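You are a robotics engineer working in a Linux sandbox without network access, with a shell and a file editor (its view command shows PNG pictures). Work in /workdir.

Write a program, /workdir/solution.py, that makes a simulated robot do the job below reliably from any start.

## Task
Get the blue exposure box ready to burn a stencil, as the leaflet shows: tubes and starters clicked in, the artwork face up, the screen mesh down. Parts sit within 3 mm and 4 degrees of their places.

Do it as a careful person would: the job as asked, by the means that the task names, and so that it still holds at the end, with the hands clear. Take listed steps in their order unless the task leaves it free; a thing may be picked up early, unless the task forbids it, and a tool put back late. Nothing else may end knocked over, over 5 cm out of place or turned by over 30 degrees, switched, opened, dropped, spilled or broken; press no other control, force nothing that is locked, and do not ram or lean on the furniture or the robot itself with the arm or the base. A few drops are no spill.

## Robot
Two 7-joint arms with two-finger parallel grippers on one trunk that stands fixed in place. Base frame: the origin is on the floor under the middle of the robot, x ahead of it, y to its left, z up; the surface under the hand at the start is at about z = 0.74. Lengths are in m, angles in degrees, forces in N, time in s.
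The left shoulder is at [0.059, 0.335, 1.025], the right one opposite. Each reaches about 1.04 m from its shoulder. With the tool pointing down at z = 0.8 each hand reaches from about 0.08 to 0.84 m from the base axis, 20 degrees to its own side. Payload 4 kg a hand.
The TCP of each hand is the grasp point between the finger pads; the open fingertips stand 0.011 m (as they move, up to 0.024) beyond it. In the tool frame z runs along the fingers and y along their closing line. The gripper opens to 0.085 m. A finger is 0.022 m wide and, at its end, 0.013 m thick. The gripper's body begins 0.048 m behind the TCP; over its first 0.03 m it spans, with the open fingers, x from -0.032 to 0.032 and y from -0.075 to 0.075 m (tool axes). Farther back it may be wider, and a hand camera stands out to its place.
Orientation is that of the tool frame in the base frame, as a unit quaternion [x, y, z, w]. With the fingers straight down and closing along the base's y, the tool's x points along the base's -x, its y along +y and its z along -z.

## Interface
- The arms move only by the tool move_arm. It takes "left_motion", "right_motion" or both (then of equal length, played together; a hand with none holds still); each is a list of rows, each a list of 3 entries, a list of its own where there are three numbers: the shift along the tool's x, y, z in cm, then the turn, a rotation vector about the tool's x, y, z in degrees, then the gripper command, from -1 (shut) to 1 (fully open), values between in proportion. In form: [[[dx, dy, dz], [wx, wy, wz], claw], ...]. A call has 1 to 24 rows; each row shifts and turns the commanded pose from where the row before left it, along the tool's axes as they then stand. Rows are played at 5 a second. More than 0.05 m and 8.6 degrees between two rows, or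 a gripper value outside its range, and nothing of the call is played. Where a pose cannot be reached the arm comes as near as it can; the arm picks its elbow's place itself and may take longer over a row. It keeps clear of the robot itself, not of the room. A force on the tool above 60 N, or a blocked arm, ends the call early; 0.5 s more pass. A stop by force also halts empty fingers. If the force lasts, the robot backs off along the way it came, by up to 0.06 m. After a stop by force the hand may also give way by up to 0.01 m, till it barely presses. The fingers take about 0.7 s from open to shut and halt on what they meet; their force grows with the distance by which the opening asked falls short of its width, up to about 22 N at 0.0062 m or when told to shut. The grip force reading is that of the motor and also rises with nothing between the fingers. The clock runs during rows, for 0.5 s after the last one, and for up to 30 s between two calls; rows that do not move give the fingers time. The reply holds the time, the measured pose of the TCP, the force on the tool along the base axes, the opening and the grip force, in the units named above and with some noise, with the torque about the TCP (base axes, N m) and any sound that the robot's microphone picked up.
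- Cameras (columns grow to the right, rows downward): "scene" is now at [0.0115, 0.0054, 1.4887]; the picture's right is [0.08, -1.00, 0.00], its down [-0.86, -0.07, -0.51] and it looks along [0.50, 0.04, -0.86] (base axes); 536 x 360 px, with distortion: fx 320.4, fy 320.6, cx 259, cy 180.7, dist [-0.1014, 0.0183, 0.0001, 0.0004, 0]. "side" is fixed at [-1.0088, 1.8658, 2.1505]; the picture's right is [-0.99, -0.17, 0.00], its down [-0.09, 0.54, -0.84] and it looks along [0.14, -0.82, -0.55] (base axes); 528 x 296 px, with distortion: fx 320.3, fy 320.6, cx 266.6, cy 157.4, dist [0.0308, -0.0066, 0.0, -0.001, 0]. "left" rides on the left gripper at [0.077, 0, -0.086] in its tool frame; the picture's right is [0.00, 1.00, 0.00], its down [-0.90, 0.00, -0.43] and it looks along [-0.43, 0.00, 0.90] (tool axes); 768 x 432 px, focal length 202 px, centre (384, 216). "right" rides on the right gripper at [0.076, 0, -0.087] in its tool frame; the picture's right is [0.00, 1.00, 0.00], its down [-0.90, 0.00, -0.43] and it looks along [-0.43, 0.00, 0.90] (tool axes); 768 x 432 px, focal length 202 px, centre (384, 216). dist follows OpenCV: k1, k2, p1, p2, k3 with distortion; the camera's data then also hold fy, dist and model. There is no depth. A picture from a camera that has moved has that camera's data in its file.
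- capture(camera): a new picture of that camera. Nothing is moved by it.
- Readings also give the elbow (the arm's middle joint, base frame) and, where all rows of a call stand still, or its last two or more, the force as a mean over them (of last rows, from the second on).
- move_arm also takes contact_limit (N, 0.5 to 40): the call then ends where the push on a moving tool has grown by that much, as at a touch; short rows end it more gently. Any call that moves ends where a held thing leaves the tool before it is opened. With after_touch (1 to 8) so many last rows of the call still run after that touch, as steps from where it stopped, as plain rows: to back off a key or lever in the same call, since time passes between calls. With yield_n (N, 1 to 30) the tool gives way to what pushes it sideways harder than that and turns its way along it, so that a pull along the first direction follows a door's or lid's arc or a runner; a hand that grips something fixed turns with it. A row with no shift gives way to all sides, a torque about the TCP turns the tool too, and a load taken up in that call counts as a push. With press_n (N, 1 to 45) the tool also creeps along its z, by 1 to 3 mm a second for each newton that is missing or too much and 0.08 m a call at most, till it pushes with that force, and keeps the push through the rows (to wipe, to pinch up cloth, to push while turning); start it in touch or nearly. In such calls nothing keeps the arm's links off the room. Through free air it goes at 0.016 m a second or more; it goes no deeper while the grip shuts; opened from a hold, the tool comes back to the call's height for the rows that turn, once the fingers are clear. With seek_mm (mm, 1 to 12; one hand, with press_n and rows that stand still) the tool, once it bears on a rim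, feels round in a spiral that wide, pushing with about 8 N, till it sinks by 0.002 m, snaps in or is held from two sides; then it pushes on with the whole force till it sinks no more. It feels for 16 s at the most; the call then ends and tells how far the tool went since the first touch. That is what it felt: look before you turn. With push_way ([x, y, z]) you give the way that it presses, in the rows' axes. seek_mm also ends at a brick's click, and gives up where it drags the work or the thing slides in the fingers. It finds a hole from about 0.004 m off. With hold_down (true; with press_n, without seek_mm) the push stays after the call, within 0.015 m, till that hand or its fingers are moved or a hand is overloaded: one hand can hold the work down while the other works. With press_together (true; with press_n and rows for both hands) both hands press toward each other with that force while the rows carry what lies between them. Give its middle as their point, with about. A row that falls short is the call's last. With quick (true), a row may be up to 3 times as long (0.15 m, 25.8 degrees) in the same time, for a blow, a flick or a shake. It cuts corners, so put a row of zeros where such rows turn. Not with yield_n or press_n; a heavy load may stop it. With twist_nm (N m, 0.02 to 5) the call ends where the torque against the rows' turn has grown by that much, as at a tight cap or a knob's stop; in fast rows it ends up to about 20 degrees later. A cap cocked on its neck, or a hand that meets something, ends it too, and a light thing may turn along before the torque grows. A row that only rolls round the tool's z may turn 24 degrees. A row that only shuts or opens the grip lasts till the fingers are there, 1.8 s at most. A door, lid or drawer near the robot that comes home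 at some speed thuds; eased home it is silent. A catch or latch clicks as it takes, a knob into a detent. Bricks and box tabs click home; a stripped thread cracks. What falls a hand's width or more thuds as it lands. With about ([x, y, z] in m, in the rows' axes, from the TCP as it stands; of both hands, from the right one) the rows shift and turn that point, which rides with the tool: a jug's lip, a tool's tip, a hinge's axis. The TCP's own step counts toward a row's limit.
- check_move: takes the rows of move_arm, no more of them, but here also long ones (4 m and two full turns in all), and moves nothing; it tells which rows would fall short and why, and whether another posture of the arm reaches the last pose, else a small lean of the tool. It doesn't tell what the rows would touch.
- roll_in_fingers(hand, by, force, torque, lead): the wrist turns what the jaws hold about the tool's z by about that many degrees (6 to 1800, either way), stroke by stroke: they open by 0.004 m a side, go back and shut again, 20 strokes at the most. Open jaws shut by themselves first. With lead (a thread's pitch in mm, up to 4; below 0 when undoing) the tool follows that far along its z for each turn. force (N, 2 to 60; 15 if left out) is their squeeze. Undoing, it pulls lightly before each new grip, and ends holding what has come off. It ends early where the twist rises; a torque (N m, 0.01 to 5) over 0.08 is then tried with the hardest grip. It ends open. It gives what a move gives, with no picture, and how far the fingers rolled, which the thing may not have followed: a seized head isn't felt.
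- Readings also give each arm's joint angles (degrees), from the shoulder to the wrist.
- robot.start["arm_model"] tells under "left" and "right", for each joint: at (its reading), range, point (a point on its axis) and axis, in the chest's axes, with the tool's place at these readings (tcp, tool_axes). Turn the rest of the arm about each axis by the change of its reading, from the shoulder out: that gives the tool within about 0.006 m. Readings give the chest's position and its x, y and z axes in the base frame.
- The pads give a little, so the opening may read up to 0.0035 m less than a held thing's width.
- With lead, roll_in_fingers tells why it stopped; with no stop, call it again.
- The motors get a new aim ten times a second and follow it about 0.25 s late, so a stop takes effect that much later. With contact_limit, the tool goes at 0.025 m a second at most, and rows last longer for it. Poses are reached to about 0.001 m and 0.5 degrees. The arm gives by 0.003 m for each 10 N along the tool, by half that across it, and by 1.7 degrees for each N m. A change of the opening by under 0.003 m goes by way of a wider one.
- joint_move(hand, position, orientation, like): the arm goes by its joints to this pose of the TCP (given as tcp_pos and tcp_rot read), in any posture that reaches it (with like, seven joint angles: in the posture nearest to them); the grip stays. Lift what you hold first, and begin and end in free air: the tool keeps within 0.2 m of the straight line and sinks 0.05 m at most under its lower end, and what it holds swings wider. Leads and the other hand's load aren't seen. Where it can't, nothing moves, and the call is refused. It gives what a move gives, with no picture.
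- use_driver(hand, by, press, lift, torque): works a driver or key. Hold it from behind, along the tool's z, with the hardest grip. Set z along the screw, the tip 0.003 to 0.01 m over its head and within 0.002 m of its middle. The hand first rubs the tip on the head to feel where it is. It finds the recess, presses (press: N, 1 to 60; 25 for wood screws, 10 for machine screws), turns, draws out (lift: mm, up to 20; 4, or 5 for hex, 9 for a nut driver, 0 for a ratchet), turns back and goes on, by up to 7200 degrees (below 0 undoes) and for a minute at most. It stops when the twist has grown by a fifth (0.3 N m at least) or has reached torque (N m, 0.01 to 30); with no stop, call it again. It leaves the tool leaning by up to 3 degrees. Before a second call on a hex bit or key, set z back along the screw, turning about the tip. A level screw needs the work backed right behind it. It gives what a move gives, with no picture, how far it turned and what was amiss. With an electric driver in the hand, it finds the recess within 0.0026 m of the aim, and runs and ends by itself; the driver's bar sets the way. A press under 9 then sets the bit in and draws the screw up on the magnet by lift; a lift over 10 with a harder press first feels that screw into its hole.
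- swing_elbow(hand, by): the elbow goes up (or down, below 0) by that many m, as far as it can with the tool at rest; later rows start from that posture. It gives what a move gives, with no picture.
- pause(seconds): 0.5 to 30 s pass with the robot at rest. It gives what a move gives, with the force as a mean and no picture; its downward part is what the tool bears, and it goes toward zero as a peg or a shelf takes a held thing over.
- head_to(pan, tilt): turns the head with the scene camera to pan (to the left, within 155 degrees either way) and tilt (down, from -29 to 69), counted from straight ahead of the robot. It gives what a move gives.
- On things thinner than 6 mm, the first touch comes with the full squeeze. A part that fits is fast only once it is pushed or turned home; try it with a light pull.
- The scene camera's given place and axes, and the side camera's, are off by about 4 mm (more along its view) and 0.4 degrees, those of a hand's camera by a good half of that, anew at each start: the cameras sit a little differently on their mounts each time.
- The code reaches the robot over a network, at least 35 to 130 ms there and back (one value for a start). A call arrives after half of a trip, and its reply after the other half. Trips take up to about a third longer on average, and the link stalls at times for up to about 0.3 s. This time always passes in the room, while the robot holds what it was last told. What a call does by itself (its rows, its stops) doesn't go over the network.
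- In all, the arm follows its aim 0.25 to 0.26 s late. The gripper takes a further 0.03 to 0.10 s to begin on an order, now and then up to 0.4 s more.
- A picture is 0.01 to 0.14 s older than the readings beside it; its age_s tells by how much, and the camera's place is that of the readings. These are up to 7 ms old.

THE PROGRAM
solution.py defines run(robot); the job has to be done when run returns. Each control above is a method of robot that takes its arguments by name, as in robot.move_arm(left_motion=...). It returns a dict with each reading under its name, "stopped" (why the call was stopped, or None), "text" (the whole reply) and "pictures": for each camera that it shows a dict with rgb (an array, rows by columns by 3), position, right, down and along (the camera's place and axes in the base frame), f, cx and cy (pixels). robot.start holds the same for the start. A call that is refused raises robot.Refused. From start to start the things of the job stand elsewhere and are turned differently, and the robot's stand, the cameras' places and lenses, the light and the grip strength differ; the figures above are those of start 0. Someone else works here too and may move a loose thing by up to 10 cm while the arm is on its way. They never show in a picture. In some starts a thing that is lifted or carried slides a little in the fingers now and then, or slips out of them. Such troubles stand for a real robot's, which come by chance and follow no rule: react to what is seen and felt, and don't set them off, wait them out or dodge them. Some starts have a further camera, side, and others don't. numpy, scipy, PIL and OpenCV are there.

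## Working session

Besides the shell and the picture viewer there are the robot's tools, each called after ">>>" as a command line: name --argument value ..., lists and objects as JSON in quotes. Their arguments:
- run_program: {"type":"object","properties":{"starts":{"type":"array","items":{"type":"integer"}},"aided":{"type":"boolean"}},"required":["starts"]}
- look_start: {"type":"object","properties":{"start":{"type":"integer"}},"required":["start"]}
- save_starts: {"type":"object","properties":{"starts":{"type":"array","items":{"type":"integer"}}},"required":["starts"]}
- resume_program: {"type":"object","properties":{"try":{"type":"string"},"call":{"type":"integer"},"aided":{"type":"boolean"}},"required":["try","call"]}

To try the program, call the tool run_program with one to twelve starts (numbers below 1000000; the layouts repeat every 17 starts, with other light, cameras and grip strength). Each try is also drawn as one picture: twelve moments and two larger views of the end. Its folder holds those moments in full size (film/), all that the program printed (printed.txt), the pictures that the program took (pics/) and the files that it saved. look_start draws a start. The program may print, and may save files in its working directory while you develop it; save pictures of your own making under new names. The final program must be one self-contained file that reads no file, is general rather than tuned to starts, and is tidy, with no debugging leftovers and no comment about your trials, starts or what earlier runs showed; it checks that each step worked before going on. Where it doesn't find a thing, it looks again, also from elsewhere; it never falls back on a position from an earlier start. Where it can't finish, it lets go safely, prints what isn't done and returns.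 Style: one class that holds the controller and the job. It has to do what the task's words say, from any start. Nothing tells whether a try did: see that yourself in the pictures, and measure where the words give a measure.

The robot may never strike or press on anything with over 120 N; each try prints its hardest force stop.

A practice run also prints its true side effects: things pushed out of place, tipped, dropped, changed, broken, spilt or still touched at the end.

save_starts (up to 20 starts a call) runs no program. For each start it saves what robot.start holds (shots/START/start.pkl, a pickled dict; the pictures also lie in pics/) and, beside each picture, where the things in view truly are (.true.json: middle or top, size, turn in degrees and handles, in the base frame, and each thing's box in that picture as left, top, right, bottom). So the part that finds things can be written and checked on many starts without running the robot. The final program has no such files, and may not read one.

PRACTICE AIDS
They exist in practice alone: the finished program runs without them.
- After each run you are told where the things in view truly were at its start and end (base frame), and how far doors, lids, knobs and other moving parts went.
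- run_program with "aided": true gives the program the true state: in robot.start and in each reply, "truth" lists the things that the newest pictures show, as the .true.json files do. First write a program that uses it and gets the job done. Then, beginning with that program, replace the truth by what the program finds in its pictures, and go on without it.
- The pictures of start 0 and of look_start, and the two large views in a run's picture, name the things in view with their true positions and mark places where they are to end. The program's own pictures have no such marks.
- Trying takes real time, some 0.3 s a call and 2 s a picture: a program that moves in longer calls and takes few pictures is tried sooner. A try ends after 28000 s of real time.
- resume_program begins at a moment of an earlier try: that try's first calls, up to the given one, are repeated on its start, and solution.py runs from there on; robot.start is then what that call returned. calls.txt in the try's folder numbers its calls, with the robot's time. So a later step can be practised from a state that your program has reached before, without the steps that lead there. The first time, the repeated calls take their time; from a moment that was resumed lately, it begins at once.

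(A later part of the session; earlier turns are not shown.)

>>> run_program --starts '[17,18,19,20,21,22,23,24,25]' --aided true

```text
start 17: the program ran to its end; ended at 52 s after 43 calls; force stops 0; side effects: none; picture: runs/009_start17/film.png
truly, at the start (base frame, m): exposure box middle [0.469, 0.058, 0.771], turned 92.0 degrees; window deck middle [0.65, 0.48, 0.773], turned -120.0 degrees; artwork plate middle [0.462, 0.41, 0.761], turned -90.0 degrees; coated screen middle [0.656, -0.209, 0.768], turned -91.0 degrees; pressure pad middle [0.698, 0.045, 0.767], turned 90.0 degrees; ring weight middle [0.411, 0.533, 0.758], turned 10.0 degrees; ring weight middle [0.693, 0.186, 0.75], turned 7.0 degrees; lamp tube middle [0.406, -0.166, 0.76], turned -91.0 degrees; lamp tube middle [0.56, -0.345, 0.755], turned 97.0 degrees; lamp starter middle [0.467, -0.432, 0.758], turned 155.0 degrees; lamp starter middle [0.472, -0.369, 0.758], turned 23.0 degrees; lamp board middle [0.559, -0.208, 0.75], turned -91.0 degrees; deck board middle [0.562, 0.41, 0.749], turned -90.0 degrees
truly, at the end (base frame, m): exposure box middle [0.469, 0.058, 0.771], turned 92.0 degrees; window deck middle [0.65, 0.48, 0.773], turned -120.0 degrees; artwork plate middle [0.462, 0.41, 0.761], turned -90.0 degrees; coated screen middle [0.656, -0.209, 0.768], turned -91.0 degrees; pressure pad middle [0.698, 0.045, 0.767], turned 90.0 degrees; ring weight middle [0.411, 0.533, 0.758], turned 10.0 degrees; ring weight middle [0.693, 0.186, 0.75], turned 7.0 degrees; lamp tube middle [0.406, -0.166, 0.76], turned -91.0 degrees; lamp tube middle [0.56, -0.345, 0.755], turned 97.0 degrees; lamp starter middle [0.467, -0.432, 0.758], turned 155.0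 degrees; lamp starter middle [0.472, -0.369, 0.758], turned 23.0 degrees; deck board middle [0.562, 0.41, 0.749], turned -90.0 degrees; lamp board middle [0.559, -0.208, 0.75], turned -91.0 degrees
0.48 0.5  1.05] 90 [ 0.   1.4 -0.7] [-26.  21.  -6.  81.   2.  79. 110.] [0.1918, 0.4, 1.4218] None []
left [0.52 0.5  1.05] 90 [-0.4 -1.1  0.1] [-24.  25.  -6.  74.   2.  81. 108.] [0.2208, 0.4035, 1.4047] None []
left [0.52 0.3  1.05] 90 [-1.6 -0.9  0.1] [ -4.  22. -11.  79.   4.  80.  83.] [0.213, 0.3455, 1.415] None []
left [0.48 0.3  1.05] 90 [ 0.1 -0.4  1.5] [ -4.  16. -11.  87.   3.  77.  83.] [0.1765, 0.3438, 1.4286] None []
left [0.48 0.1  1.05] 90 [0.5 0.6 2.3] [ 18.  25. -16.  74.   7.  82.  56.] [0.2276, 0.2793, 1.4037] None []
left [0.52 0.1  1.05] 90 [ 1.4  1.2 -0.7] [ 18.  30. -16.  67.   8.  84.  58.] [0.2579, 0.273, 1.3899] None []
left [0.49 0.08 0.95] 36 [-1.1 -0.2 -3.3] [ 14.  34. -27.  83.  15.  67. 101.] [0.2862, 0.2798, 1.3782] None []
left [0.46 0.09 0.95] 111 [ 0.6 -0.9  1.2] [25. 27. -9. 90.  4. 63. 34.] [0.2372, 0.2536, 1.3998] None []
left [0.44 0.06 0.95] 181 [-0.4  0.5 -0.1] [ 40.  26.   6.  91.  -3.  63. -34.] [0.2061, 0.2137, 1.4042] None []
left [0.46 0.03 0.95] 256 [-0.7 -0.8 -0.4] [  51.   32.   23.   84.  -13.   67. -102.] [0.2059, 0.1588, 1.3831] None []
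left [0.4  0.42 1.05] 270 [-0.1  1.4  1.4] [ 21.   7.  41. 100.  -5.  75. -69.] [0.1125, 0.317, 1.4417] None []
right [ 0.48 -0.42  1.05] 270 [ 0.2 -0.2  0. ] [-34.  20. -30.  85.  10.  78.  93.] [0.171, -0.413, 1.4232] None []
right [ 0.52 -0.42  1.05] 270 [-1.4 -1.3  0.2] [-30.  25. -29.  77.  12.  81.  91.] [0.2101, -0.425, 1.4069] None []
right [ 0.52 -0.22  1.05] 270 [-1.2  1.2 -1.6] [ -7.  26. -33.  76.  15.  82.  64.] [0.242, -0.3563, 1.4051] None []
right [ 0.48 -0.22  1.05] 270 [0.6 0.5 0.7] [ -9.  21. -34.  84.  12.  79.  64.] [0.2057, -0.3602, 1.4178] None []
right [ 0.48 -0.02  1.05] 270 [ 1.1 -0.2  1.2] [ 19.  34. -33.  64.  18.  87.  41.] [0.2821, -0.2601, 1.3773] None []
right [ 0.52 -0.02  1.05] 270 [-0.8  1.3 -0.3] [ 20.  38. -32.  56.  19.  90.  44.] [0.3004, -0.248, 1.3594] None []
right [0.5  0.04 0.95] 334 [ 0.6 -1.4 -2.4] [ 21.  48. -44.  64.  32.  80.  93.] [0.3491, -0.229, 1.3107] None []
right [0.46 0.03 0.95] 259 [0.1 0.6 1.3] [ 27.  38. -28.  74.  18.  72.  24.] [0.2953, -0.2194, 1.3575] None []
right [0.44 0.05 0.95] 189 [-0.8 -0.4  0.1] [ 40.  36. -10.  75.   6.  70. -41.] [0.2555, -0.1776, 1.3667] None []
right [0.46 0.09 0.95] 114 [-0.3  0.3 -0.8] [  50.   40.    7.   66.   -5.   74. -109.] [0.2421, -0.1267, 1.3495] None []
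right [ 0.4  -0.42  1.05] 90 [ 4.1 -0.7  0.2] [  9.   7.  27.  99.  -3.  75. -71.] [0.1166, -0.3281, 1.4432] None []

start 18: the program ran to its end; ended at 51 s after 43 calls; force stops 0; side effects: none; picture: runs/009_start18/film.png
truly, at the start (base frame, m): exposure box middle [0.506, 0.072, 0.771], turned 165.0 degrees; window deck middle [0.632, 0.376, 0.773], turned 100.0 degrees; artwork plate middle [0.464, 0.387, 0.761], turned -85.0 degrees; coated screen middle [0.65, -0.21, 0.768], turned -87.0 degrees; pressure pad middle [0.516, -0.178, 0.775], turned -87.0 degrees; ring weight middle [0.547, 0.582, 0.75], turned 26.0 degrees; ring weight middle [0.42, 0.249, 0.757], turned -169.0 degrees; lamp tube middle [0.392, -0.315, 0.756], turned 92.0 degrees; lamp tube middle [0.517, -0.384, 0.753], turned 61.0 degrees; lamp starter middle [0.473, -0.276, 0.766], turned 139.0 degrees; lamp starter middle [0.627, -0.337, 0.766], turned -152.0 degrees; lamp board middle [0.553, -0.216, 0.75], turned -87.0 degrees; deck board middle [0.564, 0.395, 0.749], turned -85.0 degrees
truly, at the end (base frame, m): exposure box middle [0.506, 0.072, 0.771], turned 165.0 degrees; window deck middle [0.632, 0.376, 0.773], turned 100.0 degrees; artwork plate middle [0.464, 0.387, 0.761], turned -85.0 degrees; coated screen middle [0.65, -0.21, 0.768], turned -87.0 degrees; pressure pad middle [0.516, -0.178, 0.775], turned -87.0 degrees; ring weight middle [0.547, 0.582, 0.75], turned 26.0 degrees; ring weight middle [0.42, 0.249, 0.757], turned -169.0 degrees; lamp tube middle [0.392, -0.315, 0.756], turned 92.0 degrees; lamp tube middle [0.517, -0.384, 0.753], turned 61.0 degrees; lamp starter middle [0.473, -0.276, 0.766], turned 139.0 degrees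; lamp starter middle [0.627, -0.337, 0.766], turned -152.0 degrees; deck board middle [0.564, 0.395, 0.749], turned -85.0 degrees; lamp board middle [0.553, -0.216, 0.75], turned -87.0 degrees
]
left [0.48 0.5  1.05] 90 [-0.5 -1.2  0.7] [-24.  20.  -3.  81.   1.  79. 111.] [0.1893, 0.3938, 1.4192] None []
left [0.52 0.5  1.05] 90 [ 1.3 -0.4  0. ] [-23.  26.  -3.  73.   1.  82. 110.] [0.2267, 0.4057, 1.405] None []
left [0.52 0.3  1.05] 90 [ 0.9 -1.5 -1.6] [-2. 22. -8. 79.  3. 79. 83.] [0.2135, 0.3385, 1.4144] None []
left [0.48 0.3  1.05] 90 [0.9 1.5 0.3] [-3. 16. -9. 87.  3. 77. 84.] [0.1773, 0.3404, 1.4288] None []
left [0.48 0.1  1.05] 90 [-2.9  0.3  3.2] [ 20.  24. -14.  76.   6.  81.  56.] [0.2201, 0.2758, 1.411] None []
left [0.52 0.1  1.05] 90 [-1.   2.3 -0.9] [ 18.  29. -14.  68.   6.  84.  59.] [0.2541, 0.2692, 1.3932] None []
left [0.53 0.09 0.95] 40 [ 1.3 -0.4 -1.8] [ 14.  36. -23.  77.  14.  70. 103.] [0.3014, 0.2766, 1.3636] None []
left [0.49 0.1  0.95] 115 [-0.  -0.8  1. ] [24. 29. -6. 85.  3. 65. 34.] [0.2478, 0.2492, 1.3907] None []
left [0.48 0.07 0.95] 185 [-0.2 -0.4  0.3] [ 38.  29.  10.  86.  -5.  66. -32.] [0.2254, 0.2044, 1.3903] None []
left [0.5  0.04 0.95] 260 [ 0.5  1.  -0.9] [ 50.  35.  29.  79. -17.  70. -99.] [0.2226, 0.1477, 1.3664] None []
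left [0.4  0.42 1.05] 270 [-1.5 -2.4  0.1] [ 23.   7.  43. 100.  -5.  75. -69.] [0.1138, 0.3157, 1.4398] None []
right [ 0.48 -0.42  1.05] 270 [ 0.3 -2.1 -0.8] [-48.  26. -55.  84.  21.  81.  83.] [0.1739, -0.4679, 1.4055] None []
right [ 0.52 -0.42  1.05] 270 [0.  2.3 0.5] [-41.  31. -52.  76.  24.  84.  81.] [0.214, -0.4758, 1.3895] None []
right [ 0.52 -0.22  1.05] 270 [ 1.3 -0.4  0.4] [-16.  31. -51.  75.  24.  85.  57.] [0.2663, -0.3958, 1.3878] None []
right [ 0.48 -0.22  1.05] 270 [-0.6 -0.1 -0.9] [-20.  26. -53.  84.  21.  80.  56.] [0.2229, -0.3974, 1.4068] None []
right [ 0.48 -0.02  1.05] 270 [-0.9  0.3  0. ] [ 12.  37. -49.  65.  27.  88.  34.] [0.3054, -0.2836, 1.3608] None []
right [ 0.52 -0.02  1.05] 270 [-0.6  1.   1.5] [ 14.  42. -47.  55.  29.  93.  38.] [0.3279, -0.2713, 1.3425] None []
right [0.53 0.06 0.95] 332 [ 1.1 -1.8 -0.6] [ 20.  55. -56.  54.  43.  87.  91.] [0.3835, -0.2203, 1.2645] None []
right [0.5  0.04 0.95] 257 [-0.4  0.6  0.4] [ 22.  47. -41.  64.  29.  79.  18.] [0.3447, -0.2245, 1.3187] None []
right [0.48 0.07 0.95] 187 [-0.3 -0.2  0.8] [ 31.  43. -26.  64.  18.  76. -48.] [0.3074, -0.1867, 1.3352] None []
right [0.49 0.1  0.95] 112 [ 0.9 -0.8 -0.4] [  41.   46.   -8.   54.    6.   80. -116.] [0.2945, -0.1334, 1.3164] None []
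right [ 0.4  -0.42  1.05] 90 [ 1.2  0.7 -0.1] [ -8.   6.   9.  99.  -2.  75. -73.] [0.1073, -0.3433, 1.4443] None []

start 19: the program ran to its end; ended at 53 s after 43 calls; force stops 0; side effects: none; picture: runs/009_start19/film.png
truly, at the start (base frame, m): exposure box middle [0.576, 0.113, 0.771], turned -56.0 degrees; window deck middle [0.718, 0.434, 0.77], turned -6.0 degrees; artwork plate middle [0.462, 0.41, 0.761], turned -90.0 degrees; coated screen middle [0.727, -0.28, 0.767], turned -33.0 degrees; pressure pad middle [0.524, -0.195, 0.775], turned -81.0 degrees; ring weight middle [0.444, 0.595, 0.75], turned -25.0 degrees; ring weight middle [0.393, 0.198, 0.75], turned -171.0 degrees; lamp tube middle [0.562, -0.036, 0.748], turned 10.0 degrees; lamp tube middle [0.48, -0.339, 0.756], turned -79.0 degrees; lamp starter middle [0.412, -0.23, 0.766], turned 101.0 degrees; lamp starter middle [0.412, 0.061, 0.758], turned 80.0 degrees; lamp board middle [0.565, -0.229, 0.75], turned -81.0 degrees; deck board middle [0.562, 0.41, 0.749], turned -90.0 degrees
truly, at the end (base frame, m): exposure box middle [0.576, 0.113, 0.771], turned -56.0 degrees; window deck middle [0.718, 0.434, 0.77], turned -6.0 degrees; artwork plate middle [0.462, 0.41, 0.761], turned -90.0 degrees; coated screen middle [0.727, -0.28, 0.767], turned -33.0 degrees; pressure pad middle [0.524, -0.195, 0.775], turned -81.0 degrees; ring weight middle [0.444, 0.595, 0.75], turned -25.0 degrees; ring weight middle [0.393, 0.198, 0.75], turned -171.0 degrees; lamp tube middle [0.562, -0.036, 0.748], turned 10.0 degrees; lamp tube middle [0.48, -0.339, 0.756], turned -79.0 degrees; lamp starter middle [0.412, -0.23, 0.766], turned 101.0 degrees; lamp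 starter middle [0.412, 0.061, 0.758], turned 80.0 degrees; deck board middle [0.562, 0.41, 0.749], turned -90.0 degrees; lamp board middle [0.565, -0.229, 0.75], turned -81.0 degrees
 90 [-0.6 -0.8  1.5] [-49.  26. -42.  80.  17.  82.  97.] [0.173, 0.4704, 1.4075] None []
left [0.52 0.5  1.05] 90 [0.8 1.5 0.4] [-44.  31. -41.  72.  20.  84.  95.] [0.2081, 0.479, 1.3873] None []
left [0.52 0.3  1.05] 90 [ 1.7 -0.9 -0.1] [-23.  27. -43.  78.  19.  82.  70.] [0.232, 0.4111, 1.4017] None []
left [0.48 0.3  1.05] 90 [-1.6  0.   1.3] [-27.  21. -45.  86.  15.  79.  71.] [0.1879, 0.4054, 1.418] None []
left [0.48 0.1  1.05] 90 [-0.8  1.1 -1.9] [  2.  30. -45.  75.  20.  83.  45.] [0.2626, 0.3303, 1.3931] None []
left [0.52 0.1  1.05] 90 [ 0.6  0.9 -1.1] [  4.  35. -43.  66.  23.  87.  47.] [0.2959, 0.3194, 1.3712] None []
left [0.6  0.13 0.95] 47 [ 0.7 -2.1  1.3] [ -1.  48. -48.  65.  34.  80.  92.] [0.3712, 0.3458, 1.3107] None []
left [0.56 0.14 0.95] 122 [ 0.4 -0.8  1. ] [  4.  39. -32.  75.  21.  72.  22.] [0.3227, 0.3185, 1.3553] None []
left [0.55 0.11 0.95] 192 [-1.   0.2 -0.6] [ 16.  36. -16.  75.  10.  70. -44.] [0.2982, 0.2707, 1.3665] None []
left [0.57 0.08 0.95] 267 [0.6 0.8 0.9] [  27.   40.    4.   67.   -3.   73. -110.] [0.2984, 0.2132, 1.3492] None []
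left [0.4  0.42 1.05] 270 [ 0.4 -0.4  1.4] [ -4.   6.  13.  99.  -1.  75. -73.] [0.1077, 0.3391, 1.4443] None []
right [ 0.48 -0.42  1.05] 270 [ 0.  -0.5 -0.5] [-31.  19. -27.  85.   9.  78.  94.] [0.1728, -0.4042, 1.4216] None []
right [ 0.52 -0.42  1.05] 270 [ 0.4 -0.7  0. ] [-28.  25. -26.  77.  11.  81.  92.] [0.2092, -0.414, 1.4083] None []
right [ 0.52 -0.22  1.05] 270 [-2.8 -0.2  2.6] [ -5.  25. -29.  76.  12.  82.  66.] [0.234, -0.3522, 1.4079] None []
right [ 0.48 -0.22  1.05] 270 [ 1.   1.4 -0.7] [ -6.  20. -30.  84.  10.  78.  66.] [0.2018, -0.3511, 1.4216] None []
right [ 0.48 -0.02  1.05] 270 [ 1.6  1.1 -1.3] [ 21.  33. -30.  64.  16.  86.  42.] [0.2719, -0.2537, 1.3791] None []
right [ 0.52 -0.02  1.05] 270 [-0.9 -1.  -0.1] [ 21.  38. -28.  56.  17.  90.  46.] [0.2996, -0.2444, 1.3621] None []
right [0.55 0.06 0.95] 331 [ 0.5 -1.3  0.3] [ 24.  53. -39.  49.  31.  86.  98.] [0.3693, -0.199, 1.2779] None []
right [0.52 0.04 0.95] 256 [ 1.  -0.5 -1. ] [ 28.  45. -24.  60.  17.  78.  27.] [0.3268, -0.197, 1.3245] None []
right [0.5  0.07 0.95] 186 [ 0.1 -0.5  0.3] [ 38.  43.  -9.  60.   6.  77. -40.] [0.2891, -0.1571, 1.3329] None []
right [0.52 0.1  0.95] 111 [-0.5  0.4  0. ] [  46.   48.    8.   50.   -6.   82. -109.] [0.2826, -0.1059, 1.3045] None []
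right [ 0.4  -0.42  1.05] 90 [-0.1 -0.3 -0.1] [  8.   6.  26.  99.  -3.  75. -71.] [0.1118, -0.3303, 1.4432] None []

start 20: the program ran to its end; ended at 55 s after 44 calls; force stops 0; side effects: none; picture: runs/009_start20/film.png
truly, at the start (base frame, m): exposure box middle [0.391, 0.131, 0.771], turned 105.0 degrees; window deck middle [0.571, 0.471, 0.773], turned 126.0 degrees; artwork plate middle [0.383, 0.406, 0.761], turned -89.0 degrees; coated screen middle [0.667, -0.227, 0.764], turned 179.0 degrees; pressure pad middle [0.446, -0.174, 0.775], turned -91.0 degrees; ring weight middle [0.376, 0.53, 0.758], turned -53.0 degrees; ring weight middle [0.621, 0.283, 0.758], turned -124.0 degrees; lamp tube middle [0.327, -0.171, 0.76], turned -91.0 degrees; lamp tube middle [0.413, -0.382, 0.748], turned -9.0 degrees; lamp starter middle [0.377, -0.056, 0.758], turned -139.0 degrees; lamp starter middle [0.532, 0.065, 0.758], turned 142.0 degrees; lamp board middle [0.48, -0.214, 0.75], turned -91.0 degrees; deck board middle [0.483, 0.407, 0.749], turned -89.0 degrees; leaflet middle [0.798, 0.099, 0.873], turned -96.0 degrees
truly, at the end (base frame, m): exposure box middle [0.391, 0.131, 0.771], turned 105.0 degrees; window deck middle [0.571, 0.471, 0.773], turned 126.0 degrees; artwork plate middle [0.383, 0.406, 0.761], turned -89.0 degrees; coated screen middle [0.667, -0.227, 0.764], turned 179.0 degrees; pressure pad middle [0.446, -0.174, 0.775], turned -91.0 degrees; ring weight middle [0.376, 0.53, 0.758], turned -53.0 degrees; ring weight middle [0.621, 0.283, 0.758], turned -124.0 degrees; lamp tube middle [0.327, -0.171, 0.76], turned -91.0 degrees; lamp tube middle [0.413, -0.382, 0.748], turned -9.0 degrees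; lamp starter middle [0.377, -0.056, 0.758], turned -139.0 degrees; lamp starter middle [0.532, 0.065, 0.758], turned 142.0 degrees; deck board middle [0.483, 0.407, 0.749], turned -89.0 degrees; lamp board middle [0.48, -0.214, 0.75], turned -91.0 degrees; green t-shirt middle [0.498, 0.738, 0.766]
e []
left [0.48 0.5  1.05] 90 [-0.7  0.3 -0.2] [-16.  20.   9.  81.  -3.  79. 115.] [0.2002, 0.3751, 1.421] None []
left [0.52 0.5  1.05] 90 [ 0.9 -0.4 -0.9] [-15.  25.   8.  73.  -4.  82. 113.] [0.232, 0.3811, 1.4038] None []
left [0.52 0.3  1.05] 90 [1.3 0.5 3.8] [ 7. 21.  5. 79. -2. 80. 88.] [0.2119, 0.3158, 1.4178] None []
left [0.48 0.3  1.05] 90 [-1.6  0.1 -1.5] [ 7. 16.  4. 88. -1. 77. 87.] [0.1732, 0.3205, 1.4302] None []
left [0.48 0.1  1.05] 90 [ 1.6 -0.4 -0.9] [28. 24. -1. 75.  0. 81. 61.] [0.2118, 0.2562, 1.4081] None []
left [0.52 0.1  1.05] 90 [-0.1  1.8  0.8] [26. 28. -0. 68.  0. 84. 64.] [0.2405, 0.2462, 1.3971] None []
left [0.41 0.15 0.95] 38 [-1.5 -0.1  0.3] [ 17.  18. -13. 104.   5.  58. 110.] [0.191, 0.2984, 1.4243] None []
left [0.38 0.16 0.95] 113 [ 0.5 -1.6 -0.4] [ 28.  14.  -0. 110.   0.  56.  38.] [0.1554, 0.2862, 1.4328] None []
left [0.36 0.13 0.95] 183 [ 0.   0.5 -0.8] [ 43.  14.  11. 110.  -4.  56. -33.] [0.1388, 0.2687, 1.4346] None []
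left [0.38 0.1  0.95] 258 [ 0.1 -0.6  1.1] [  55.   19.   26.  104.   -9.   59. -104.] [0.147, 0.2225, 1.4202] None []
left [0.4  0.42 1.05] 270 [ 0.9 -0.9 -1.2] [ 23.   7.  43. 100.  -5.  75. -68.] [0.1137, 0.3139, 1.4409] None []
right [ 0.48 -0.42  1.05] 270 [-0.7 -0.9 -2.2] [-25.  18. -18.  85.   6.  77.  97.] [0.1725, -0.3897, 1.4244] None []
right [ 0.52 -0.42  1.05] 270 [-0.1  0.1  0.9] [-22.  23. -18.  77.   7.  80.  95.] [0.2074, -0.3992, 1.4101] None []
right [ 0.52 -0.22  1.05] 270 [-1.2 -1.5 -0.6] [ -0.  24. -21.  77.   9.  81.  69.] [0.2314, -0.3358, 1.4117] None []
right [ 0.48 -0.22  1.05] 270 [-1.1  0.3  0.3] [ -1.  19. -22.  84.   7.  78.  69.] [0.1942, -0.3379, 1.4251] None []
right [ 0.48 -0.02  1.05] 270 [2.2 0.7 0.4] [ 24.  32. -24.  64.  12.  86.  45.] [0.2671, -0.2474, 1.3815] None []
right [ 0.52 -0.02  1.05] 270 [-1.5 -0.7  0.3] [ 23.  36. -23.  57.  13.  89.  48.] [0.2894, -0.2353, 1.363] None []
right [0.42 0.12 0.95] 345 [ 2.4  1.7 -1.4] [ 35.  46. -38.  63.  27.  79.  96.] [0.3133, -0.1639, 1.317] None []
right [0.39 0.1  0.95] 270 [ 0.2 -0.   0.2] [ 41.  38. -21.  73.  13.  71.  27.] [0.2553, -0.1668, 1.3611] None []
right [0.36 0.12 0.95] 200 [-1.  -0.8  1.2] [ 54.  36.  -4.  74.   2.  70. -38.] [0.2097, -0.1327, 1.3658] None []
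right [0.37 0.16 0.95] 125 [ 0.6 -0.4 -0.3] [  64.   41.   14.   65.   -9.   75. -106.] [0.1873, -0.0861, 1.3411] None []
right [ 0.4  -0.42  1.05] 90 [-1.1  0.7  1.9] [ 20.   7.  39. 100.  -4.  75. -70.] [0.1127, -0.3194, 1.4454] None []

start 21: the program ran to its end; ended at 51 s after 43 calls; force stops 0; side effects: none; picture: runs/009_start21/film.png
truly, at the start (base frame, m): exposure box middle [0.591, 0.051, 0.771], turned 58.0 degrees; window deck middle [0.631, 0.376, 0.773], turned -165.0 degrees; artwork plate middle [0.463, 0.352, 0.761], turned -89.0 degrees; coated screen middle [0.663, -0.28, 0.768], turned -90.0 degrees; pressure pad middle [0.531, -0.276, 0.775], turned 92.0 degrees; ring weight middle [0.386, 0.48, 0.756], turned 114.0 degrees; ring weight middle [0.614, 0.534, 0.75], turned -18.0 degrees; lamp tube middle [0.365, -0.145, 0.748], turned -87.0 degrees; lamp tube middle [0.547, -0.102, 0.748], turned 180.0 degrees; lamp starter middle [0.616, -0.409, 0.766], turned 54.0 degrees; lamp starter middle [0.398, -0.268, 0.766], turned 161.0 degrees; deck board middle [0.563, 0.353, 0.749], turned -89.0 degrees; lamp board middle [0.566, -0.28, 0.75], turned -90.0 degrees
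truly, at the end (base frame, m): exposure box middle [0.591, 0.051, 0.771], turned 58.0 degrees; window deck middle [0.631, 0.376, 0.773], turned -165.0 degrees; artwork plate middle [0.463, 0.352, 0.761], turned -89.0 degrees; coated screen middle [0.663, -0.28, 0.768], turned -90.0 degrees; pressure pad middle [0.531, -0.276, 0.775], turned 92.0 degrees; ring weight middle [0.386, 0.48, 0.756], turned 114.0 degrees; ring weight middle [0.614, 0.534, 0.75], turned -18.0 degrees; lamp tube middle [0.365, -0.145, 0.748], turned -87.0 degrees; lamp tube middle [0.547, -0.102, 0.748], turned 180.0 degrees; lamp starter middle [0.616, -0.409, 0.766], turned 54.0 degrees; lamp starter middle [0.398, -0.268, 0.766], turned 161.0 degrees; deck board middle [0.563, 0.353, 0.749], turned -89.0 degrees; lamp board middle [0.566, -0.28, 0.75], turned -90.0 degrees; green t-shirt middle [0.598, 0.688, 0.766]
5  1.05] 90 [ 0.   0.4 -0.6] [-44.  23. -32.  80.  12.  80. 101.] [0.1749, 0.4492, 1.4116] None []
left [0.52 0.5  1.05] 90 [-0.1 -1.  -0.5] [-39.  29. -32.  72.  14.  83.  99.] [0.212, 0.4567, 1.3964] None []
left [0.52 0.3  1.05] 90 [-0.8  0.6 -1.4] [-18.  25. -34.  79.  14.  80.  75.] [0.2221, 0.3904, 1.409] None []
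left [0.48 0.3  1.05] 90 [ 0.1 -0.2  0.1] [-21.  19. -35.  86.  11.  78.  75.] [0.1821, 0.3842, 1.4242] None []
left [0.48 0.1  1.05] 90 [ 0.2 -0.5  1.2] [  6.  28. -37.  74.  17.  83.  48.] [0.2535, 0.3145, 1.398] None []
left [0.52 0.1  1.05] 90 [0.  0.6 0.3] [  8.  33. -36.  67.  18.  86.  50.] [0.2857, 0.3067, 1.3799] None []
left [0.61 0.07 0.95] 42 [-0.  -1.7 -0.7] [ 10.  52. -41.  53.  31.  85.  97.] [0.3854, 0.2814, 1.2872] None []
left [0.58 0.08 0.95] 117 [-0.9  1.3  0.6] [ 13.  43. -27.  65.  18.  76.  25.] [0.3385, 0.2714, 1.3358] None []
left [0.56 0.05 0.95] 187 [ 0.5 -0.1 -0.8] [ 24.  41. -11.  65.   8.  74. -41.] [0.313, 0.226, 1.3408] None []
left [0.59 0.02 0.95] 262 [ 0.  -0.3 -0.5] [  33.   46.    7.   55.   -5.   79. -110.] [0.3172, 0.1666, 1.3171] None []
left [0.4  0.42 1.05] 270 [0.4 1.3 0.7] [  2.   6.  20.  99.  -2.  75. -72.] [0.1089, 0.335, 1.4434] None []
right [ 0.48 -0.42  1.05] 270 [ 0.   0.9 -1.5] [-28.  19. -23.  85.   7.  78.  95.] [0.1753, -0.4, 1.4213] None []
right [ 0.52 -0.42  1.05] 270 [-0.6  0.4  0. ] [-26.  24. -22.  77.   9.  81.  93.] [0.2098, -0.4063, 1.4091] None []
right [ 0.52 -0.22  1.05] 270 [0.4 0.4 1.4] [ -3.  25. -26.  76.  11.  82.  68.] [0.2394, -0.3451, 1.4068] None []
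right [ 0.48 -0.22  1.05] 270 [-1.3 -1.4 -0.3] [ -4.  20. -26.  84.   9.  78.  67.] [0.1984, -0.3481, 1.4245] None []
right [ 0.48 -0.02  1.05] 270 [ 0.  -0.9 -0.1] [ 22.  32. -27.  65.  14.  86.  44.] [0.2711, -0.2516, 1.384] None []
right [ 0.52 -0.02  1.05] 270 [ 0.1  0.5 -0.7] [ 22.  37. -26.  56.  15.  89.  46.] [0.2953, -0.2415, 1.3616] None []
right [0.59 0.01 0.95] 326 [0.4 0.4 1. ] [ 21.  53. -36.  48.  28.  86.  99.] [0.3758, -0.2176, 1.2805] None []
right [0.55 0.   0.95] 251 [ 0.5 -0.1  0. ] [ 24.  45. -21.  60.  15.  78.  28.] [0.3276, -0.2115, 1.3249] None []
right [0.53 0.03 0.95] 181 [-0.3  0.5 -0.1] [ 35.  43.  -5.  61.   3.  76. -38.] [0.2973, -0.1727, 1.3333] None []
right [0.55 0.06 0.95] 106 [-0.1 -0.2 -0.7] [  43.   48.   12.   50.   -9.   82. -107.] [0.2933, -0.1208, 1.3011] None []
right [ 0.4  -0.42  1.05] 90 [-0.8  0.2 -0.3] [  8.   6.  26. 100.  -3.  75. -72.] [0.1101, -0.3278, 1.4452] None []

start 22: the program ran to its end; ended at 52 s after 43 calls; force stops 0; side effects: none; picture: runs/009_start22/film.png
truly, at the start (base frame, m): exposure box middle [0.46, 0.06, 0.771], turned -101.0 degrees; window deck middle [0.461, 0.357, 0.773], turned -89.0 degrees; artwork plate middle [0.333, 0.355, 0.761], turned -90.0 degrees; coated screen middle [0.474, -0.413, 0.76], turned -132.0 degrees; pressure pad middle [0.399, -0.219, 0.775], turned -87.0 degrees; ring weight middle [0.264, 0.381, 0.758], turned -17.0 degrees; ring weight middle [0.408, 0.518, 0.75], turned 139.0 degrees; lamp tube middle [0.303, -0.159, 0.758], turned 82.0 degrees; lamp tube middle [0.517, -0.091, 0.748], turned 172.0 degrees; lamp starter middle [0.296, -0.315, 0.766], turned 2.0 degrees; lamp starter middle [0.278, -0.442, 0.758], turned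 173.0 degrees; lamp board middle [0.436, -0.257, 0.75], turned -87.0 degrees; deck board middle [0.433, 0.354, 0.749], turned -90.0 degrees; leaflet middle [0.77, 0.067, 0.873], turned -93.0 degrees
truly, at the end (base frame, m): exposure box middle [0.46, 0.06, 0.771], turned -101.0 degrees; window deck middle [0.461, 0.357, 0.773], turned -89.0 degrees; artwork plate middle [0.333, 0.355, 0.761], turned -90.0 degrees; coated screen middle [0.474, -0.413, 0.76], turned -132.0 degrees; pressure pad middle [0.399, -0.219, 0.775], turned -87.0 degrees; ring weight middle [0.264, 0.381, 0.758], turned -17.0 degrees; ring weight middle [0.408, 0.518, 0.75], turned 139.0 degrees; lamp tube middle [0.303, -0.159, 0.758], turned 82.0 degrees; lamp tube middle [0.517, -0.091, 0.748], turned 172.0 degrees; lamp starter middle [0.296, -0.315, 0.766], turned 2.0 degrees; lamp starter middle [0.278, -0.442, 0.758], turned 173.0 degrees; deck board middle [0.433, 0.354, 0.749], turned -90.0 degrees; lamp board middle [0.436, -0.257, 0.75], turned -87.0 degrees; green t-shirt middle [0.448, 0.687, 0.766]
 []
left [0.48 0.5  1.05] 90 [-0.4  0.3 -0.8] [-23.  20.  -1.  81.   0.  79. 112.] [0.1943, 0.3937, 1.4204] None []
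left [0.52 0.5  1.05] 90 [ 0.4 -0.7  0.9] [-21.  25.  -2.  73.   1.  82. 110.] [0.2273, 0.3987, 1.4063] None []
left [0.52 0.3  1.05] 90 [ 0.1 -0.4 -1.7] [-1. 22. -7. 80.  3. 79. 84.] [0.2143, 0.3366, 1.4143] None []
left [0.48 0.3  1.05] 90 [ 0.9 -1.1  1. ] [-2. 16. -8. 87.  2. 77. 84.] [0.1736, 0.337, 1.4304] None []
left [0.48 0.1  1.05] 90 [ 0.4  0.4 -0.5] [ 20.  24. -13.  75.   6.  81.  57.] [0.2224, 0.2751, 1.4082] None []
left [0.52 0.1  1.05] 90 [ 0.1  2.9 -0.3] [ 20.  29. -11.  68.   5.  84.  60.] [0.2562, 0.2673, 1.3933] None []
left [0.48 0.08 0.95] 36 [-0.2 -3.6 -0.2] [ 16.  32. -24.  84.  13.  66. 102.] [0.2732, 0.2752, 1.384] None []
left [0.45 0.09 0.95] 111 [0.8 0.9 1.1] [27. 26. -7. 92.  3. 63. 35.] [0.2259, 0.2517, 1.4027] None []
left [0.43 0.06 0.95] 181 [-1.2  0.1 -0.7] [ 43.  25.  10.  93.  -4.  62. -32.] [0.1929, 0.2128, 1.4054] None []
left [0.45 0.03 0.95] 256 [0.3 0.2 0.4] [  54.   31.   27.   86.  -14.   67. -101.] [0.1927, 0.1577, 1.385] None []
left [0.4  0.42 1.05] 270 [1.8 1.  1. ] [ 24.   7.  45. 100.  -6.  75. -68.] [0.1153, 0.3109, 1.4416] None []
right [ 0.48 -0.42  1.05] 270 [1.2 0.  0.2] [-30.  19. -24.  84.   8.  78.  95.] [0.1738, -0.4032, 1.4232] None []
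right [ 0.52 -0.42  1.05] 270 [-1.5  0.3  0.2] [-26.  24. -24.  78.  10.  80.  92.] [0.2074, -0.4095, 1.4122] None []
right [ 0.52 -0.22  1.05] 270 [-1.8  0.3  3.9] [ -4.  25. -27.  76.  11.  82.  67.] [0.2341, -0.3415, 1.4086] None []
right [ 0.48 -0.22  1.05] 270 [ 0.2  1.  -0.3] [ -5.  20. -28.  84.   9.  78.  67.] [0.1996, -0.3496, 1.4216] None []
right [ 0.48 -0.02  1.05] 270 [ 3.3 -0.6 -0.5] [ 21.  33. -28.  64.  15.  86.  44.] [0.2734, -0.2542, 1.3805] None []
right [ 0.52 -0.02  1.05] 270 [-0.5 -1.6  0.1] [ 21.  37. -27.  57.  16.  89.  46.] [0.2959, -0.2439, 1.3637] None []
right [0.49 0.05 0.95] 335 [-2.   0.5 -0.9] [ 23.  46. -41.  66.  29.  78.  94.] [0.337, -0.223, 1.3213] None []
right [0.45 0.03 0.95] 260 [ 0.  -0.8 -0.6] [ 29.  37. -24.  75.  15.  71.  26.] [0.2816, -0.2143, 1.3624] None []
right [0.43 0.06 0.95] 190 [-0.   0.6  0.3] [ 42.  35.  -7.  76.   4.  69. -39.] [0.2434, -0.1746, 1.3704] None []
right [0.45 0.09 0.95] 115 [ 0.5 -0.3  0. ] [  53.   40.   12.   67.   -8.   74. -108.] [0.228, -0.1174, 1.3483] None []
right [ 0.4  -0.42  1.05] 90 [ 0.  -0.5  1.1] [ 13.   7.  33.  99.  -4.  75. -70.] [0.1107, -0.3245, 1.4412] None []

start 23: the program ran to its end; ended at 52 s after 43 calls; force stops 0; side effects: none; picture: runs/009_start23/film.png
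truly, at the start (base frame, m): exposure box middle [0.534, 0.028, 0.771], turned 121.0 degrees; window deck middle [0.543, 0.409, 0.773], turned 70.0 degrees; artwork plate middle [0.369, 0.371, 0.761], turned -91.0 degrees; coated screen middle [0.583, -0.304, 0.767], turned 80.0 degrees; pressure pad middle [0.438, -0.219, 0.775], turned -89.0 degrees; ring weight middle [0.339, 0.108, 0.75], turned -82.0 degrees; ring weight middle [0.361, 0.179, 0.75], turned 72.0 degrees; lamp tube middle [0.336, -0.378, 0.756], turned -149.0 degrees; lamp tube middle [0.437, -0.377, 0.756], turned 99.0 degrees; lamp starter middle [0.578, -0.172, 0.766], turned 5.0 degrees; lamp starter middle [0.633, -0.174, 0.766], turned -19.0 degrees; lamp board middle [0.474, -0.258, 0.75], turned -89.0 degrees; deck board middle [0.469, 0.369, 0.749], turned -91.0 degrees; leaflet middle [0.786, 0.022, 0.873], turned -91.0 degrees
truly, at the end (base frame, m): exposure box middle [0.534, 0.028, 0.771], turned 121.0 degrees; window deck middle [0.543, 0.409, 0.773], turned 70.0 degrees; artwork plate middle [0.369, 0.371, 0.761], turned -91.0 degrees; coated screen middle [0.583, -0.304, 0.767], turned 80.0 degrees; pressure pad middle [0.438, -0.219, 0.775], turned -89.0 degrees; ring weight middle [0.339, 0.108, 0.75], turned -82.0 degrees; ring weight middle [0.361, 0.179, 0.75], turned 72.0 degrees; lamp tube middle [0.336, -0.378, 0.756], turned -149.0 degrees; lamp tube middle [0.437, -0.377, 0.756], turned 99.0 degrees; lamp starter middle [0.578, -0.172, 0.766], turned 5.0 degrees; lamp starter middle [0.633, -0.174, 0.766], turned -19.0 degrees; deck board middle [0.469, 0.369, 0.749], turned -91.0 degrees; lamp board middle [0.474, -0.258, 0.75], turned -89.0 degrees; green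 t-shirt middle [0.498, 0.688, 0.766]
.4365] None []
left [0.48 0.5  1.05] 90 [-0.1 -0.8  0.3] [-23.  20.  -2.  81.   1.  79. 112.] [0.1856, 0.3891, 1.4199] None []
left [0.52 0.5  1.05] 90 [-0.1  0.1  0. ] [-22.  25.  -2.  73.   1.  82. 110.] [0.2258, 0.4004, 1.406] None []
left [0.52 0.3  1.05] 90 [0.6 0.4 0.9] [-2. 22. -7. 79.  2. 80. 84.] [0.2122, 0.3395, 1.4137] None []
left [0.48 0.3  1.05] 90 [ 0.4  0.5 -0.8] [-2. 16. -8. 87.  2. 77. 84.] [0.1783, 0.3401, 1.4321] None []
left [0.48 0.1  1.05] 90 [ 0.  -0.6 -1. ] [ 21.  24. -12.  76.   5.  81.  57.] [0.2231, 0.2704, 1.4098] None []
left [0.52 0.1  1.05] 90 [-0.5  0.2 -0.7] [ 20.  29. -11.  67.   5.  84.  60.] [0.2541, 0.2653, 1.39] None []
left [0.56 0.05 0.95] 37 [ 0.4 -0.4  0.5] [ 19.  42. -22.  65.  15.  75. 103.] [0.3271, 0.2442, 1.3406] None []
left [0.52 0.06 0.95] 112 [0.6 0.2 1.6] [27. 36. -5. 74.  3. 70. 35.] [0.2795, 0.2248, 1.367] None []
left [0.5  0.03 0.95] 182 [-0.3 -0.8 -1.1] [ 41.  35.  13.  76.  -8.  70. -30.] [0.246, 0.1726, 1.3646] None []
left [ 0.53 -0.    0.95] 257 [-0.4  1.3 -0.1] [ 50.  42.  30.  67. -20.  76. -99.] [0.2457, 0.1194, 1.3363] None []
left [0.4  0.42 1.05] 270 [-0.1 -1.2  0.7] [ 26.   7.  46. 100.  -6.  75. -68.] [0.1123, 0.3125, 1.442] None []
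right [ 0.48 -0.42  1.05] 270 [-0.5 -0.8 -0.7] [-47.  25. -53.  84.  20.  81.  83.] [0.1723, -0.4614, 1.4066] None []
right [ 0.52 -0.42  1.05] 270 [0.4 0.  0.2] [-40.  30. -50.  77.  23.  84.  81.] [0.2137, -0.469, 1.3902] None []
right [ 0.52 -0.22  1.05] 270 [-0.5  0.3  1.4] [-16.  30. -50.  76.  23.  84.  57.] [0.2576, -0.3945, 1.3893] None []
right [ 0.48 -0.22  1.05] 270 [-0.2 -0.8 -0.7] [-19.  25. -52.  84.  20.  81.  57.] [0.2242, -0.3953, 1.409] None []
right [ 0.48 -0.02  1.05] 270 [-0.1  0.5  1.7] [ 13.  37. -47.  64.  26.  89.  36.] [0.3029, -0.281, 1.3663] None []
right [ 0.52 -0.02  1.05] 270 [ 0.3 -0.7 -0.3] [ 15.  41. -45.  56.  28.  93.  39.] [0.3286, -0.2667, 1.3455] None []
right [0.56 0.01 0.95] 327 [0.  0.1 0.3] [ 14.  54. -54.  56.  41.  86.  91.] [0.3888, -0.253, 1.2781] None []
right [ 0.52 -0.    0.95] 252 [0.6 0.5 0.8] [ 17.  46. -41.  65.  29.  78.  18.] [0.3489, -0.2529, 1.3212] None []
right [0.5  0.03 0.95] 182 [-0.3 -0.8 -0.9] [ 26.  42. -25.  67.  17.  75. -47.] [0.3145, -0.2125, 1.3395] None []
right [0.53 0.06 0.95] 107 [0.1 0.7 0.3] [  37.   45.   -6.   56.    4.   79. -115.] [0.2965, -0.1533, 1.3206] None []
right [ 0.4  -0.42  1.05] 90 [ 1.4 -0.7 -1.7] [ -7.   6.  10.  99.  -1.  74. -73.] [0.1103, -0.3419, 1.4417] None []

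start 24: the program ran to its end; ended at 53 s after 43 calls; force stops 0; side effects: none; picture: runs/009_start24/film.png
truly, at the start (base frame, m): exposure box middle [0.622, 0.041, 0.771], turned -173.0 degrees; window deck middle [0.67, 0.486, 0.773], turned 80.0 degrees; artwork plate middle [0.476, 0.403, 0.761], turned -88.0 degrees; coated screen middle [0.659, -0.21, 0.768], turned -90.0 degrees; pressure pad middle [0.527, -0.17, 0.775], turned -90.0 degrees; ring weight middle [0.43, 0.507, 0.758], turned 38.0 degrees; ring weight middle [0.516, 0.186, 0.75], turned 6.0 degrees; lamp tube middle [0.431, -0.024, 0.752], turned -77.0 degrees; lamp tube middle [0.536, -0.342, 0.756], turned -71.0 degrees; lamp starter middle [0.451, -0.255, 0.766], turned 51.0 degrees; lamp starter middle [0.415, -0.381, 0.758], turned 129.0 degrees; lamp board middle [0.562, -0.21, 0.75], turned -90.0 degrees; deck board middle [0.576, 0.406, 0.749], turned -88.0 degrees
truly, at the end (base frame, m): exposure box middle [0.622, 0.041, 0.771], turned -173.0 degrees; window deck middle [0.67, 0.486, 0.773], turned 80.0 degrees; artwork plate middle [0.476, 0.403, 0.761], turned -88.0 degrees; coated screen middle [0.659, -0.21, 0.768], turned -90.0 degrees; pressure pad middle [0.527, -0.17, 0.775], turned -90.0 degrees; ring weight middle [0.43, 0.507, 0.758], turned 38.0 degrees; ring weight middle [0.516, 0.186, 0.75], turned 6.0 degrees; lamp tube middle [0.431, -0.024, 0.752], turned -77.0 degrees; lamp tube middle [0.536, -0.342, 0.756], turned -71.0 degrees; lamp starter middle [0.451, -0.255, 0.766], turned 51.0 degrees; lamp starter middle [0.415, -0.381, 0.758], turned 129.0 degrees; deck board middle [0.576, 0.406, 0.749], turned -88.0 degrees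; lamp board middle [0.562, -0.21, 0.75], turned -90.0 degrees
  1.05] 90 [ 0.5  0.3 -0.8] [-29.  21. -10.  80.   3.  79. 109.] [0.189, 0.4084, 1.4173] None []
left [0.52 0.5  1.05] 90 [-0.6 -0.6  1. ] [-26.  26. -10.  73.   5.  82. 107.] [0.2182, 0.4155, 1.4067] None []
left [0.52 0.3  1.05] 90 [-0.2  0.1  0.3] [ -6.  22. -14.  79.   6.  79.  82.] [0.2121, 0.3521, 1.4182] None []
left [0.48 0.3  1.05] 90 [-0.3  0.4  0.8] [ -8.  16. -15.  87.   4.  77.  82.] [0.1763, 0.3495, 1.4283] None []
left [0.48 0.1  1.05] 90 [-0.4 -1.1 -2.3] [ 17.  25. -20.  75.   8.  81.  54.] [0.2294, 0.2847, 1.4073] None []
left [0.52 0.1  1.05] 90 [0.4 0.  0.2] [ 16.  30. -19.  67.   9.  85.  56.] [0.2637, 0.2759, 1.3871] None []
left [0.63 0.07 0.95] 42 [ 0.3 -1.  -0.2] [ 15.  51. -26.  48.  20.  84. 103.] [0.3789, 0.2484, 1.2894] None []
left [0.59 0.07 0.95] 117 [-0.7  1.2 -0.1] [ 20.  43. -11.  61.   8.  76.  33.] [0.3331, 0.2377, 1.3306] None []
left [0.58 0.04 0.95] 187 [ 0.4 -0.   0.4] [ 31.  43.   5.  61.  -3.  77. -34.] [0.3095, 0.187, 1.3326] None []
left [0.6  0.02 0.95] 262 [0.5 0.1 0.1] [  38.   49.   21.   50.  -16.   83. -104.] [0.313, 0.1397, 1.2991] None []
left [0.4  0.42 1.05] 270 [-0.7 -0.1 -0.1] [ 14.   7.  33. 100.  -4.  75. -70.] [0.1145, 0.3242, 1.4409] None []
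right [ 0.48 -0.42  1.05] 270 [ 0.  -0.5 -0.7] [-34.  20. -31.  85.  10.  78.  92.] [0.1718, -0.4113, 1.4189] None []
right [ 0.52 -0.42  1.05] 270 [0.6 0.3 0. ] [-30.  25. -30.  77.  12.  81.  90.] [0.2105, -0.4229, 1.4071] None []
right [ 0.52 -0.22  1.05] 270 [0.8 0.7 0.4] [ -8.  27. -34.  76.  15.  82.  64.] [0.2433, -0.3617, 1.4015] None []
right [ 0.48 -0.22  1.05] 270 [-0.5 -0.5  0.3] [-10.  21. -35.  84.  12.  79.  64.] [0.2058, -0.3611, 1.4185] None []
right [ 0.48 -0.02  1.05] 270 [0.  0.  0.8] [ 19.  34. -34.  64.  18.  87.  41.] [0.2803, -0.261, 1.376] None []
right [ 0.52 -0.02  1.05] 270 [ 0.  -0.9 -0.3] [ 19.  38. -33.  57.  20.  90.  44.] [0.3044, -0.252, 1.358] None []
right [ 0.6  -0.01  0.95] 324 [-0.6  0.1  0.2] [ 17.  54. -40.  48.  31.  86.  98.] [0.3856, -0.2382, 1.2795] None []
right [ 0.56 -0.02  0.95] 249 [0.3 1.  0.9] [ 20.  46. -26.  60.  19.  78.  26.] [0.3413, -0.2345, 1.322] None []
right [0.54 0.01 0.95] 179 [ 0.  -0.1 -0.4] [ 30.  44. -11.  60.   8.  77. -41.] [0.3141, -0.1869, 1.3296] None []
right [0.57 0.04 0.95] 104 [-0.8 -0.1 -0.4] [  38.   48.    6.   50.   -5.   82. -110.] [0.3117, -0.1392, 1.3046] None []
right [ 0.4  -0.42  1.05] 90 [ 2.9 -0.8  0.4] [  1.   7.  19.  99.  -2.  75. -72.] [0.1105, -0.335, 1.4417] None []

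start 25: the program ran to its end; ended at 51 s after 43 calls; force stops 0; side effects: none; picture: runs/009_start25/film.png
truly, at the start (base frame, m): exposure box middle [0.573, 0.107, 0.771], turned -19.0 degrees; window deck middle [0.666, 0.497, 0.768], turned -20.0 degrees; artwork plate middle [0.423, 0.434, 0.761], turned -91.0 degrees; coated screen middle [0.667, -0.258, 0.768], turned 76.0 degrees; pressure pad middle [0.477, -0.17, 0.775], turned -90.0 degrees; ring weight middle [0.346, 0.343, 0.756], turned -111.0 degrees; ring weight middle [0.434, 0.612, 0.75], turned -25.0 degrees; lamp tube middle [0.373, -0.384, 0.748], turned 175.0 degrees; lamp tube middle [0.584, -0.057, 0.748], turned 179.0 degrees; lamp starter middle [0.557, -0.209, 0.766], turned -78.0 degrees; lamp starter middle [0.546, -0.337, 0.766], turned 109.0 degrees; deck board middle [0.523, 0.433, 0.749], turned -91.0 degrees; lamp board middle [0.512, -0.21, 0.75], turned -90.0 degrees; green t-shirt middle [0.548, 0.738, 0.766]
truly, at the end (base frame, m): exposure box middle [0.573, 0.107, 0.771], turned -19.0 degrees; window deck middle [0.666, 0.497, 0.768], turned -20.0 degrees; artwork plate middle [0.423, 0.434, 0.761], turned -91.0 degrees; coated screen middle [0.667, -0.258, 0.768], turned 76.0 degrees; pressure pad middle [0.477, -0.17, 0.775], turned -90.0 degrees; ring weight middle [0.346, 0.343, 0.756], turned -111.0 degrees; ring weight middle [0.434, 0.612, 0.75], turned -25.0 degrees; lamp tube middle [0.373, -0.384, 0.748], turned 175.0 degrees; lamp tube middle [0.584, -0.057, 0.748], turned 179.0 degrees; lamp starter middle [0.557, -0.209, 0.766], turned -78.0 degrees; lamp starter middle [0.546, -0.337, 0.766], turned 109.0 degrees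; deck board middle [0.523, 0.433, 0.749], turned -91.0 degrees; lamp board middle [0.512, -0.21, 0.75], turned -90.0 degrees
[0.48 0.5  1.05] 90 [ 0.  -0.1  0.7] [-59.  33. -64.  80.  29.  86.  86.] [0.1682, 0.5266, 1.3828] None []
left [0.52 0.5  1.05] 90 [ 0.2 -0.8 -1.1] [-52.  38. -62.  72.  33.  89.  85.] [0.2079, 0.5347, 1.3633] None []
left [0.52 0.3  1.05] 90 [0.  1.1 0.1] [-31.  33. -61.  78.  28.  85.  62.] [0.2433, 0.4528, 1.3822] None []
left [0.48 0.3  1.05] 90 [ 0.  -0.1 -0.5] [-37.  28. -65.  86.  26.  82.  61.] [0.2099, 0.4545, 1.3992] None []
left [0.48 0.1  1.05] 90 [ 0.9 -2.   0.5] [ -3.  35. -59.  74.  29.  87.  38.] [0.2911, 0.349, 1.3719] None []
left [0.52 0.1  1.05] 90 [0.4 0.3 0.1] [ -0.  39. -56.  66.  31.  90.  41.] [0.3177, 0.339, 1.3586] None []
left [0.59 0.13 0.95] 46 [0.4 0.1 0.8] [ -5.  53. -62.  65.  45.  85.  85.] [0.39, 0.3674, 1.2876] None []
left [0.56 0.13 0.95] 121 [-1.2  0.9  0.1] [ -3.  43. -48.  75.  31.  75.  14.] [0.3416, 0.3532, 1.3356] None []
left [0.54 0.1  0.95] 191 [-0.2  0.1 -0.4] [  9.  38. -29.  75.  19.  72. -50.] [0.3185, 0.2961, 1.3558] None []
left [0.57 0.08 0.95] 266 [-0.  0.  0.] [  20.   40.  -12.   67.    8.   74. -118.] [0.3145, 0.2414, 1.3461] None []
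left [0.4  0.42 1.05] 270 [-0.6 -1.   0.1] [-16.   7.  -1.  99.   0.  75. -75.] [0.1054, 0.3475, 1.4435] None []
right [ 0.48 -0.42  1.05] 270 [ 0.5 -0.4  0.4] [-15.  17.  -4.  85.   1.  78. 101.] [0.1783, -0.3683, 1.427] None []
right [ 0.52 -0.42  1.05] 270 [ 0.3 -0.2  0.5] [-14.  22.  -4.  78.   2.  80. 100.] [0.2134, -0.3742, 1.4164] None []
right [ 0.52 -0.22  1.05] 270 [ 0.  -0.4 -0.1] [  7.  23. -10.  76.   4.  81.  73.] [0.2266, -0.314, 1.4109] None []
right [ 0.48 -0.22  1.05] 270 [-0.3 -0.8  0.5] [  7.  18. -10.  84.   3.  78.  73.] [0.1893, -0.3189, 1.4231] None []
right [ 0.48 -0.02  1.05] 270 [ 0.   0.2 -1.6] [ 29.  31. -14.  66.   7.  85.  49.] [0.2499, -0.2337, 1.3884] None []
right [ 0.52 -0.02  1.05] 270 [-0.9 -0.5 -0.1] [ 28.  36. -13.  57.   8.  89.  51.] [0.2784, -0.2201, 1.3693] None []
right [0.56 0.05 0.95] 331 [-0.1  0.2 -0.3] [ 29.  51. -23.  49.  18.  83. 104.] [0.3459, -0.176, 1.2964] None []
right [0.52 0.04 0.95] 256 [0.2 1.1 0.7] [35. 43. -8. 60.  5. 77. 34.] [0.2995, -0.1707, 1.3292] None []
right [0.5  0.07 0.95] 186 [-0.2  0.3 -0.1] [ 45.  43.   8.  61.  -6.  76. -33.] [0.2655, -0.1288, 1.3349] None []
right [0.52 0.1  0.95] 111 [-0.3 -0.2 -0.7] [  52.   49.   24.   50.  -18.   83. -103.] [0.2598, -0.081, 1.2989] None []
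right [ 0.4  -0.42  1.05] 90 [ 1.4 -1.   0.1] [ 22.   8.  42. 100.  -5.  75. -68.] [0.1177, -0.3135, 1.4421] None []
```

```bash
cd /workdir; ls runs
```

```text
002_start4
003_start0
004_start0
005_start0
006_start0
007_start0
008_start0
009_start17
009_start18
009_start19
009_start20
009_start21
009_start22
009_start23
009_start24
009_start25
```

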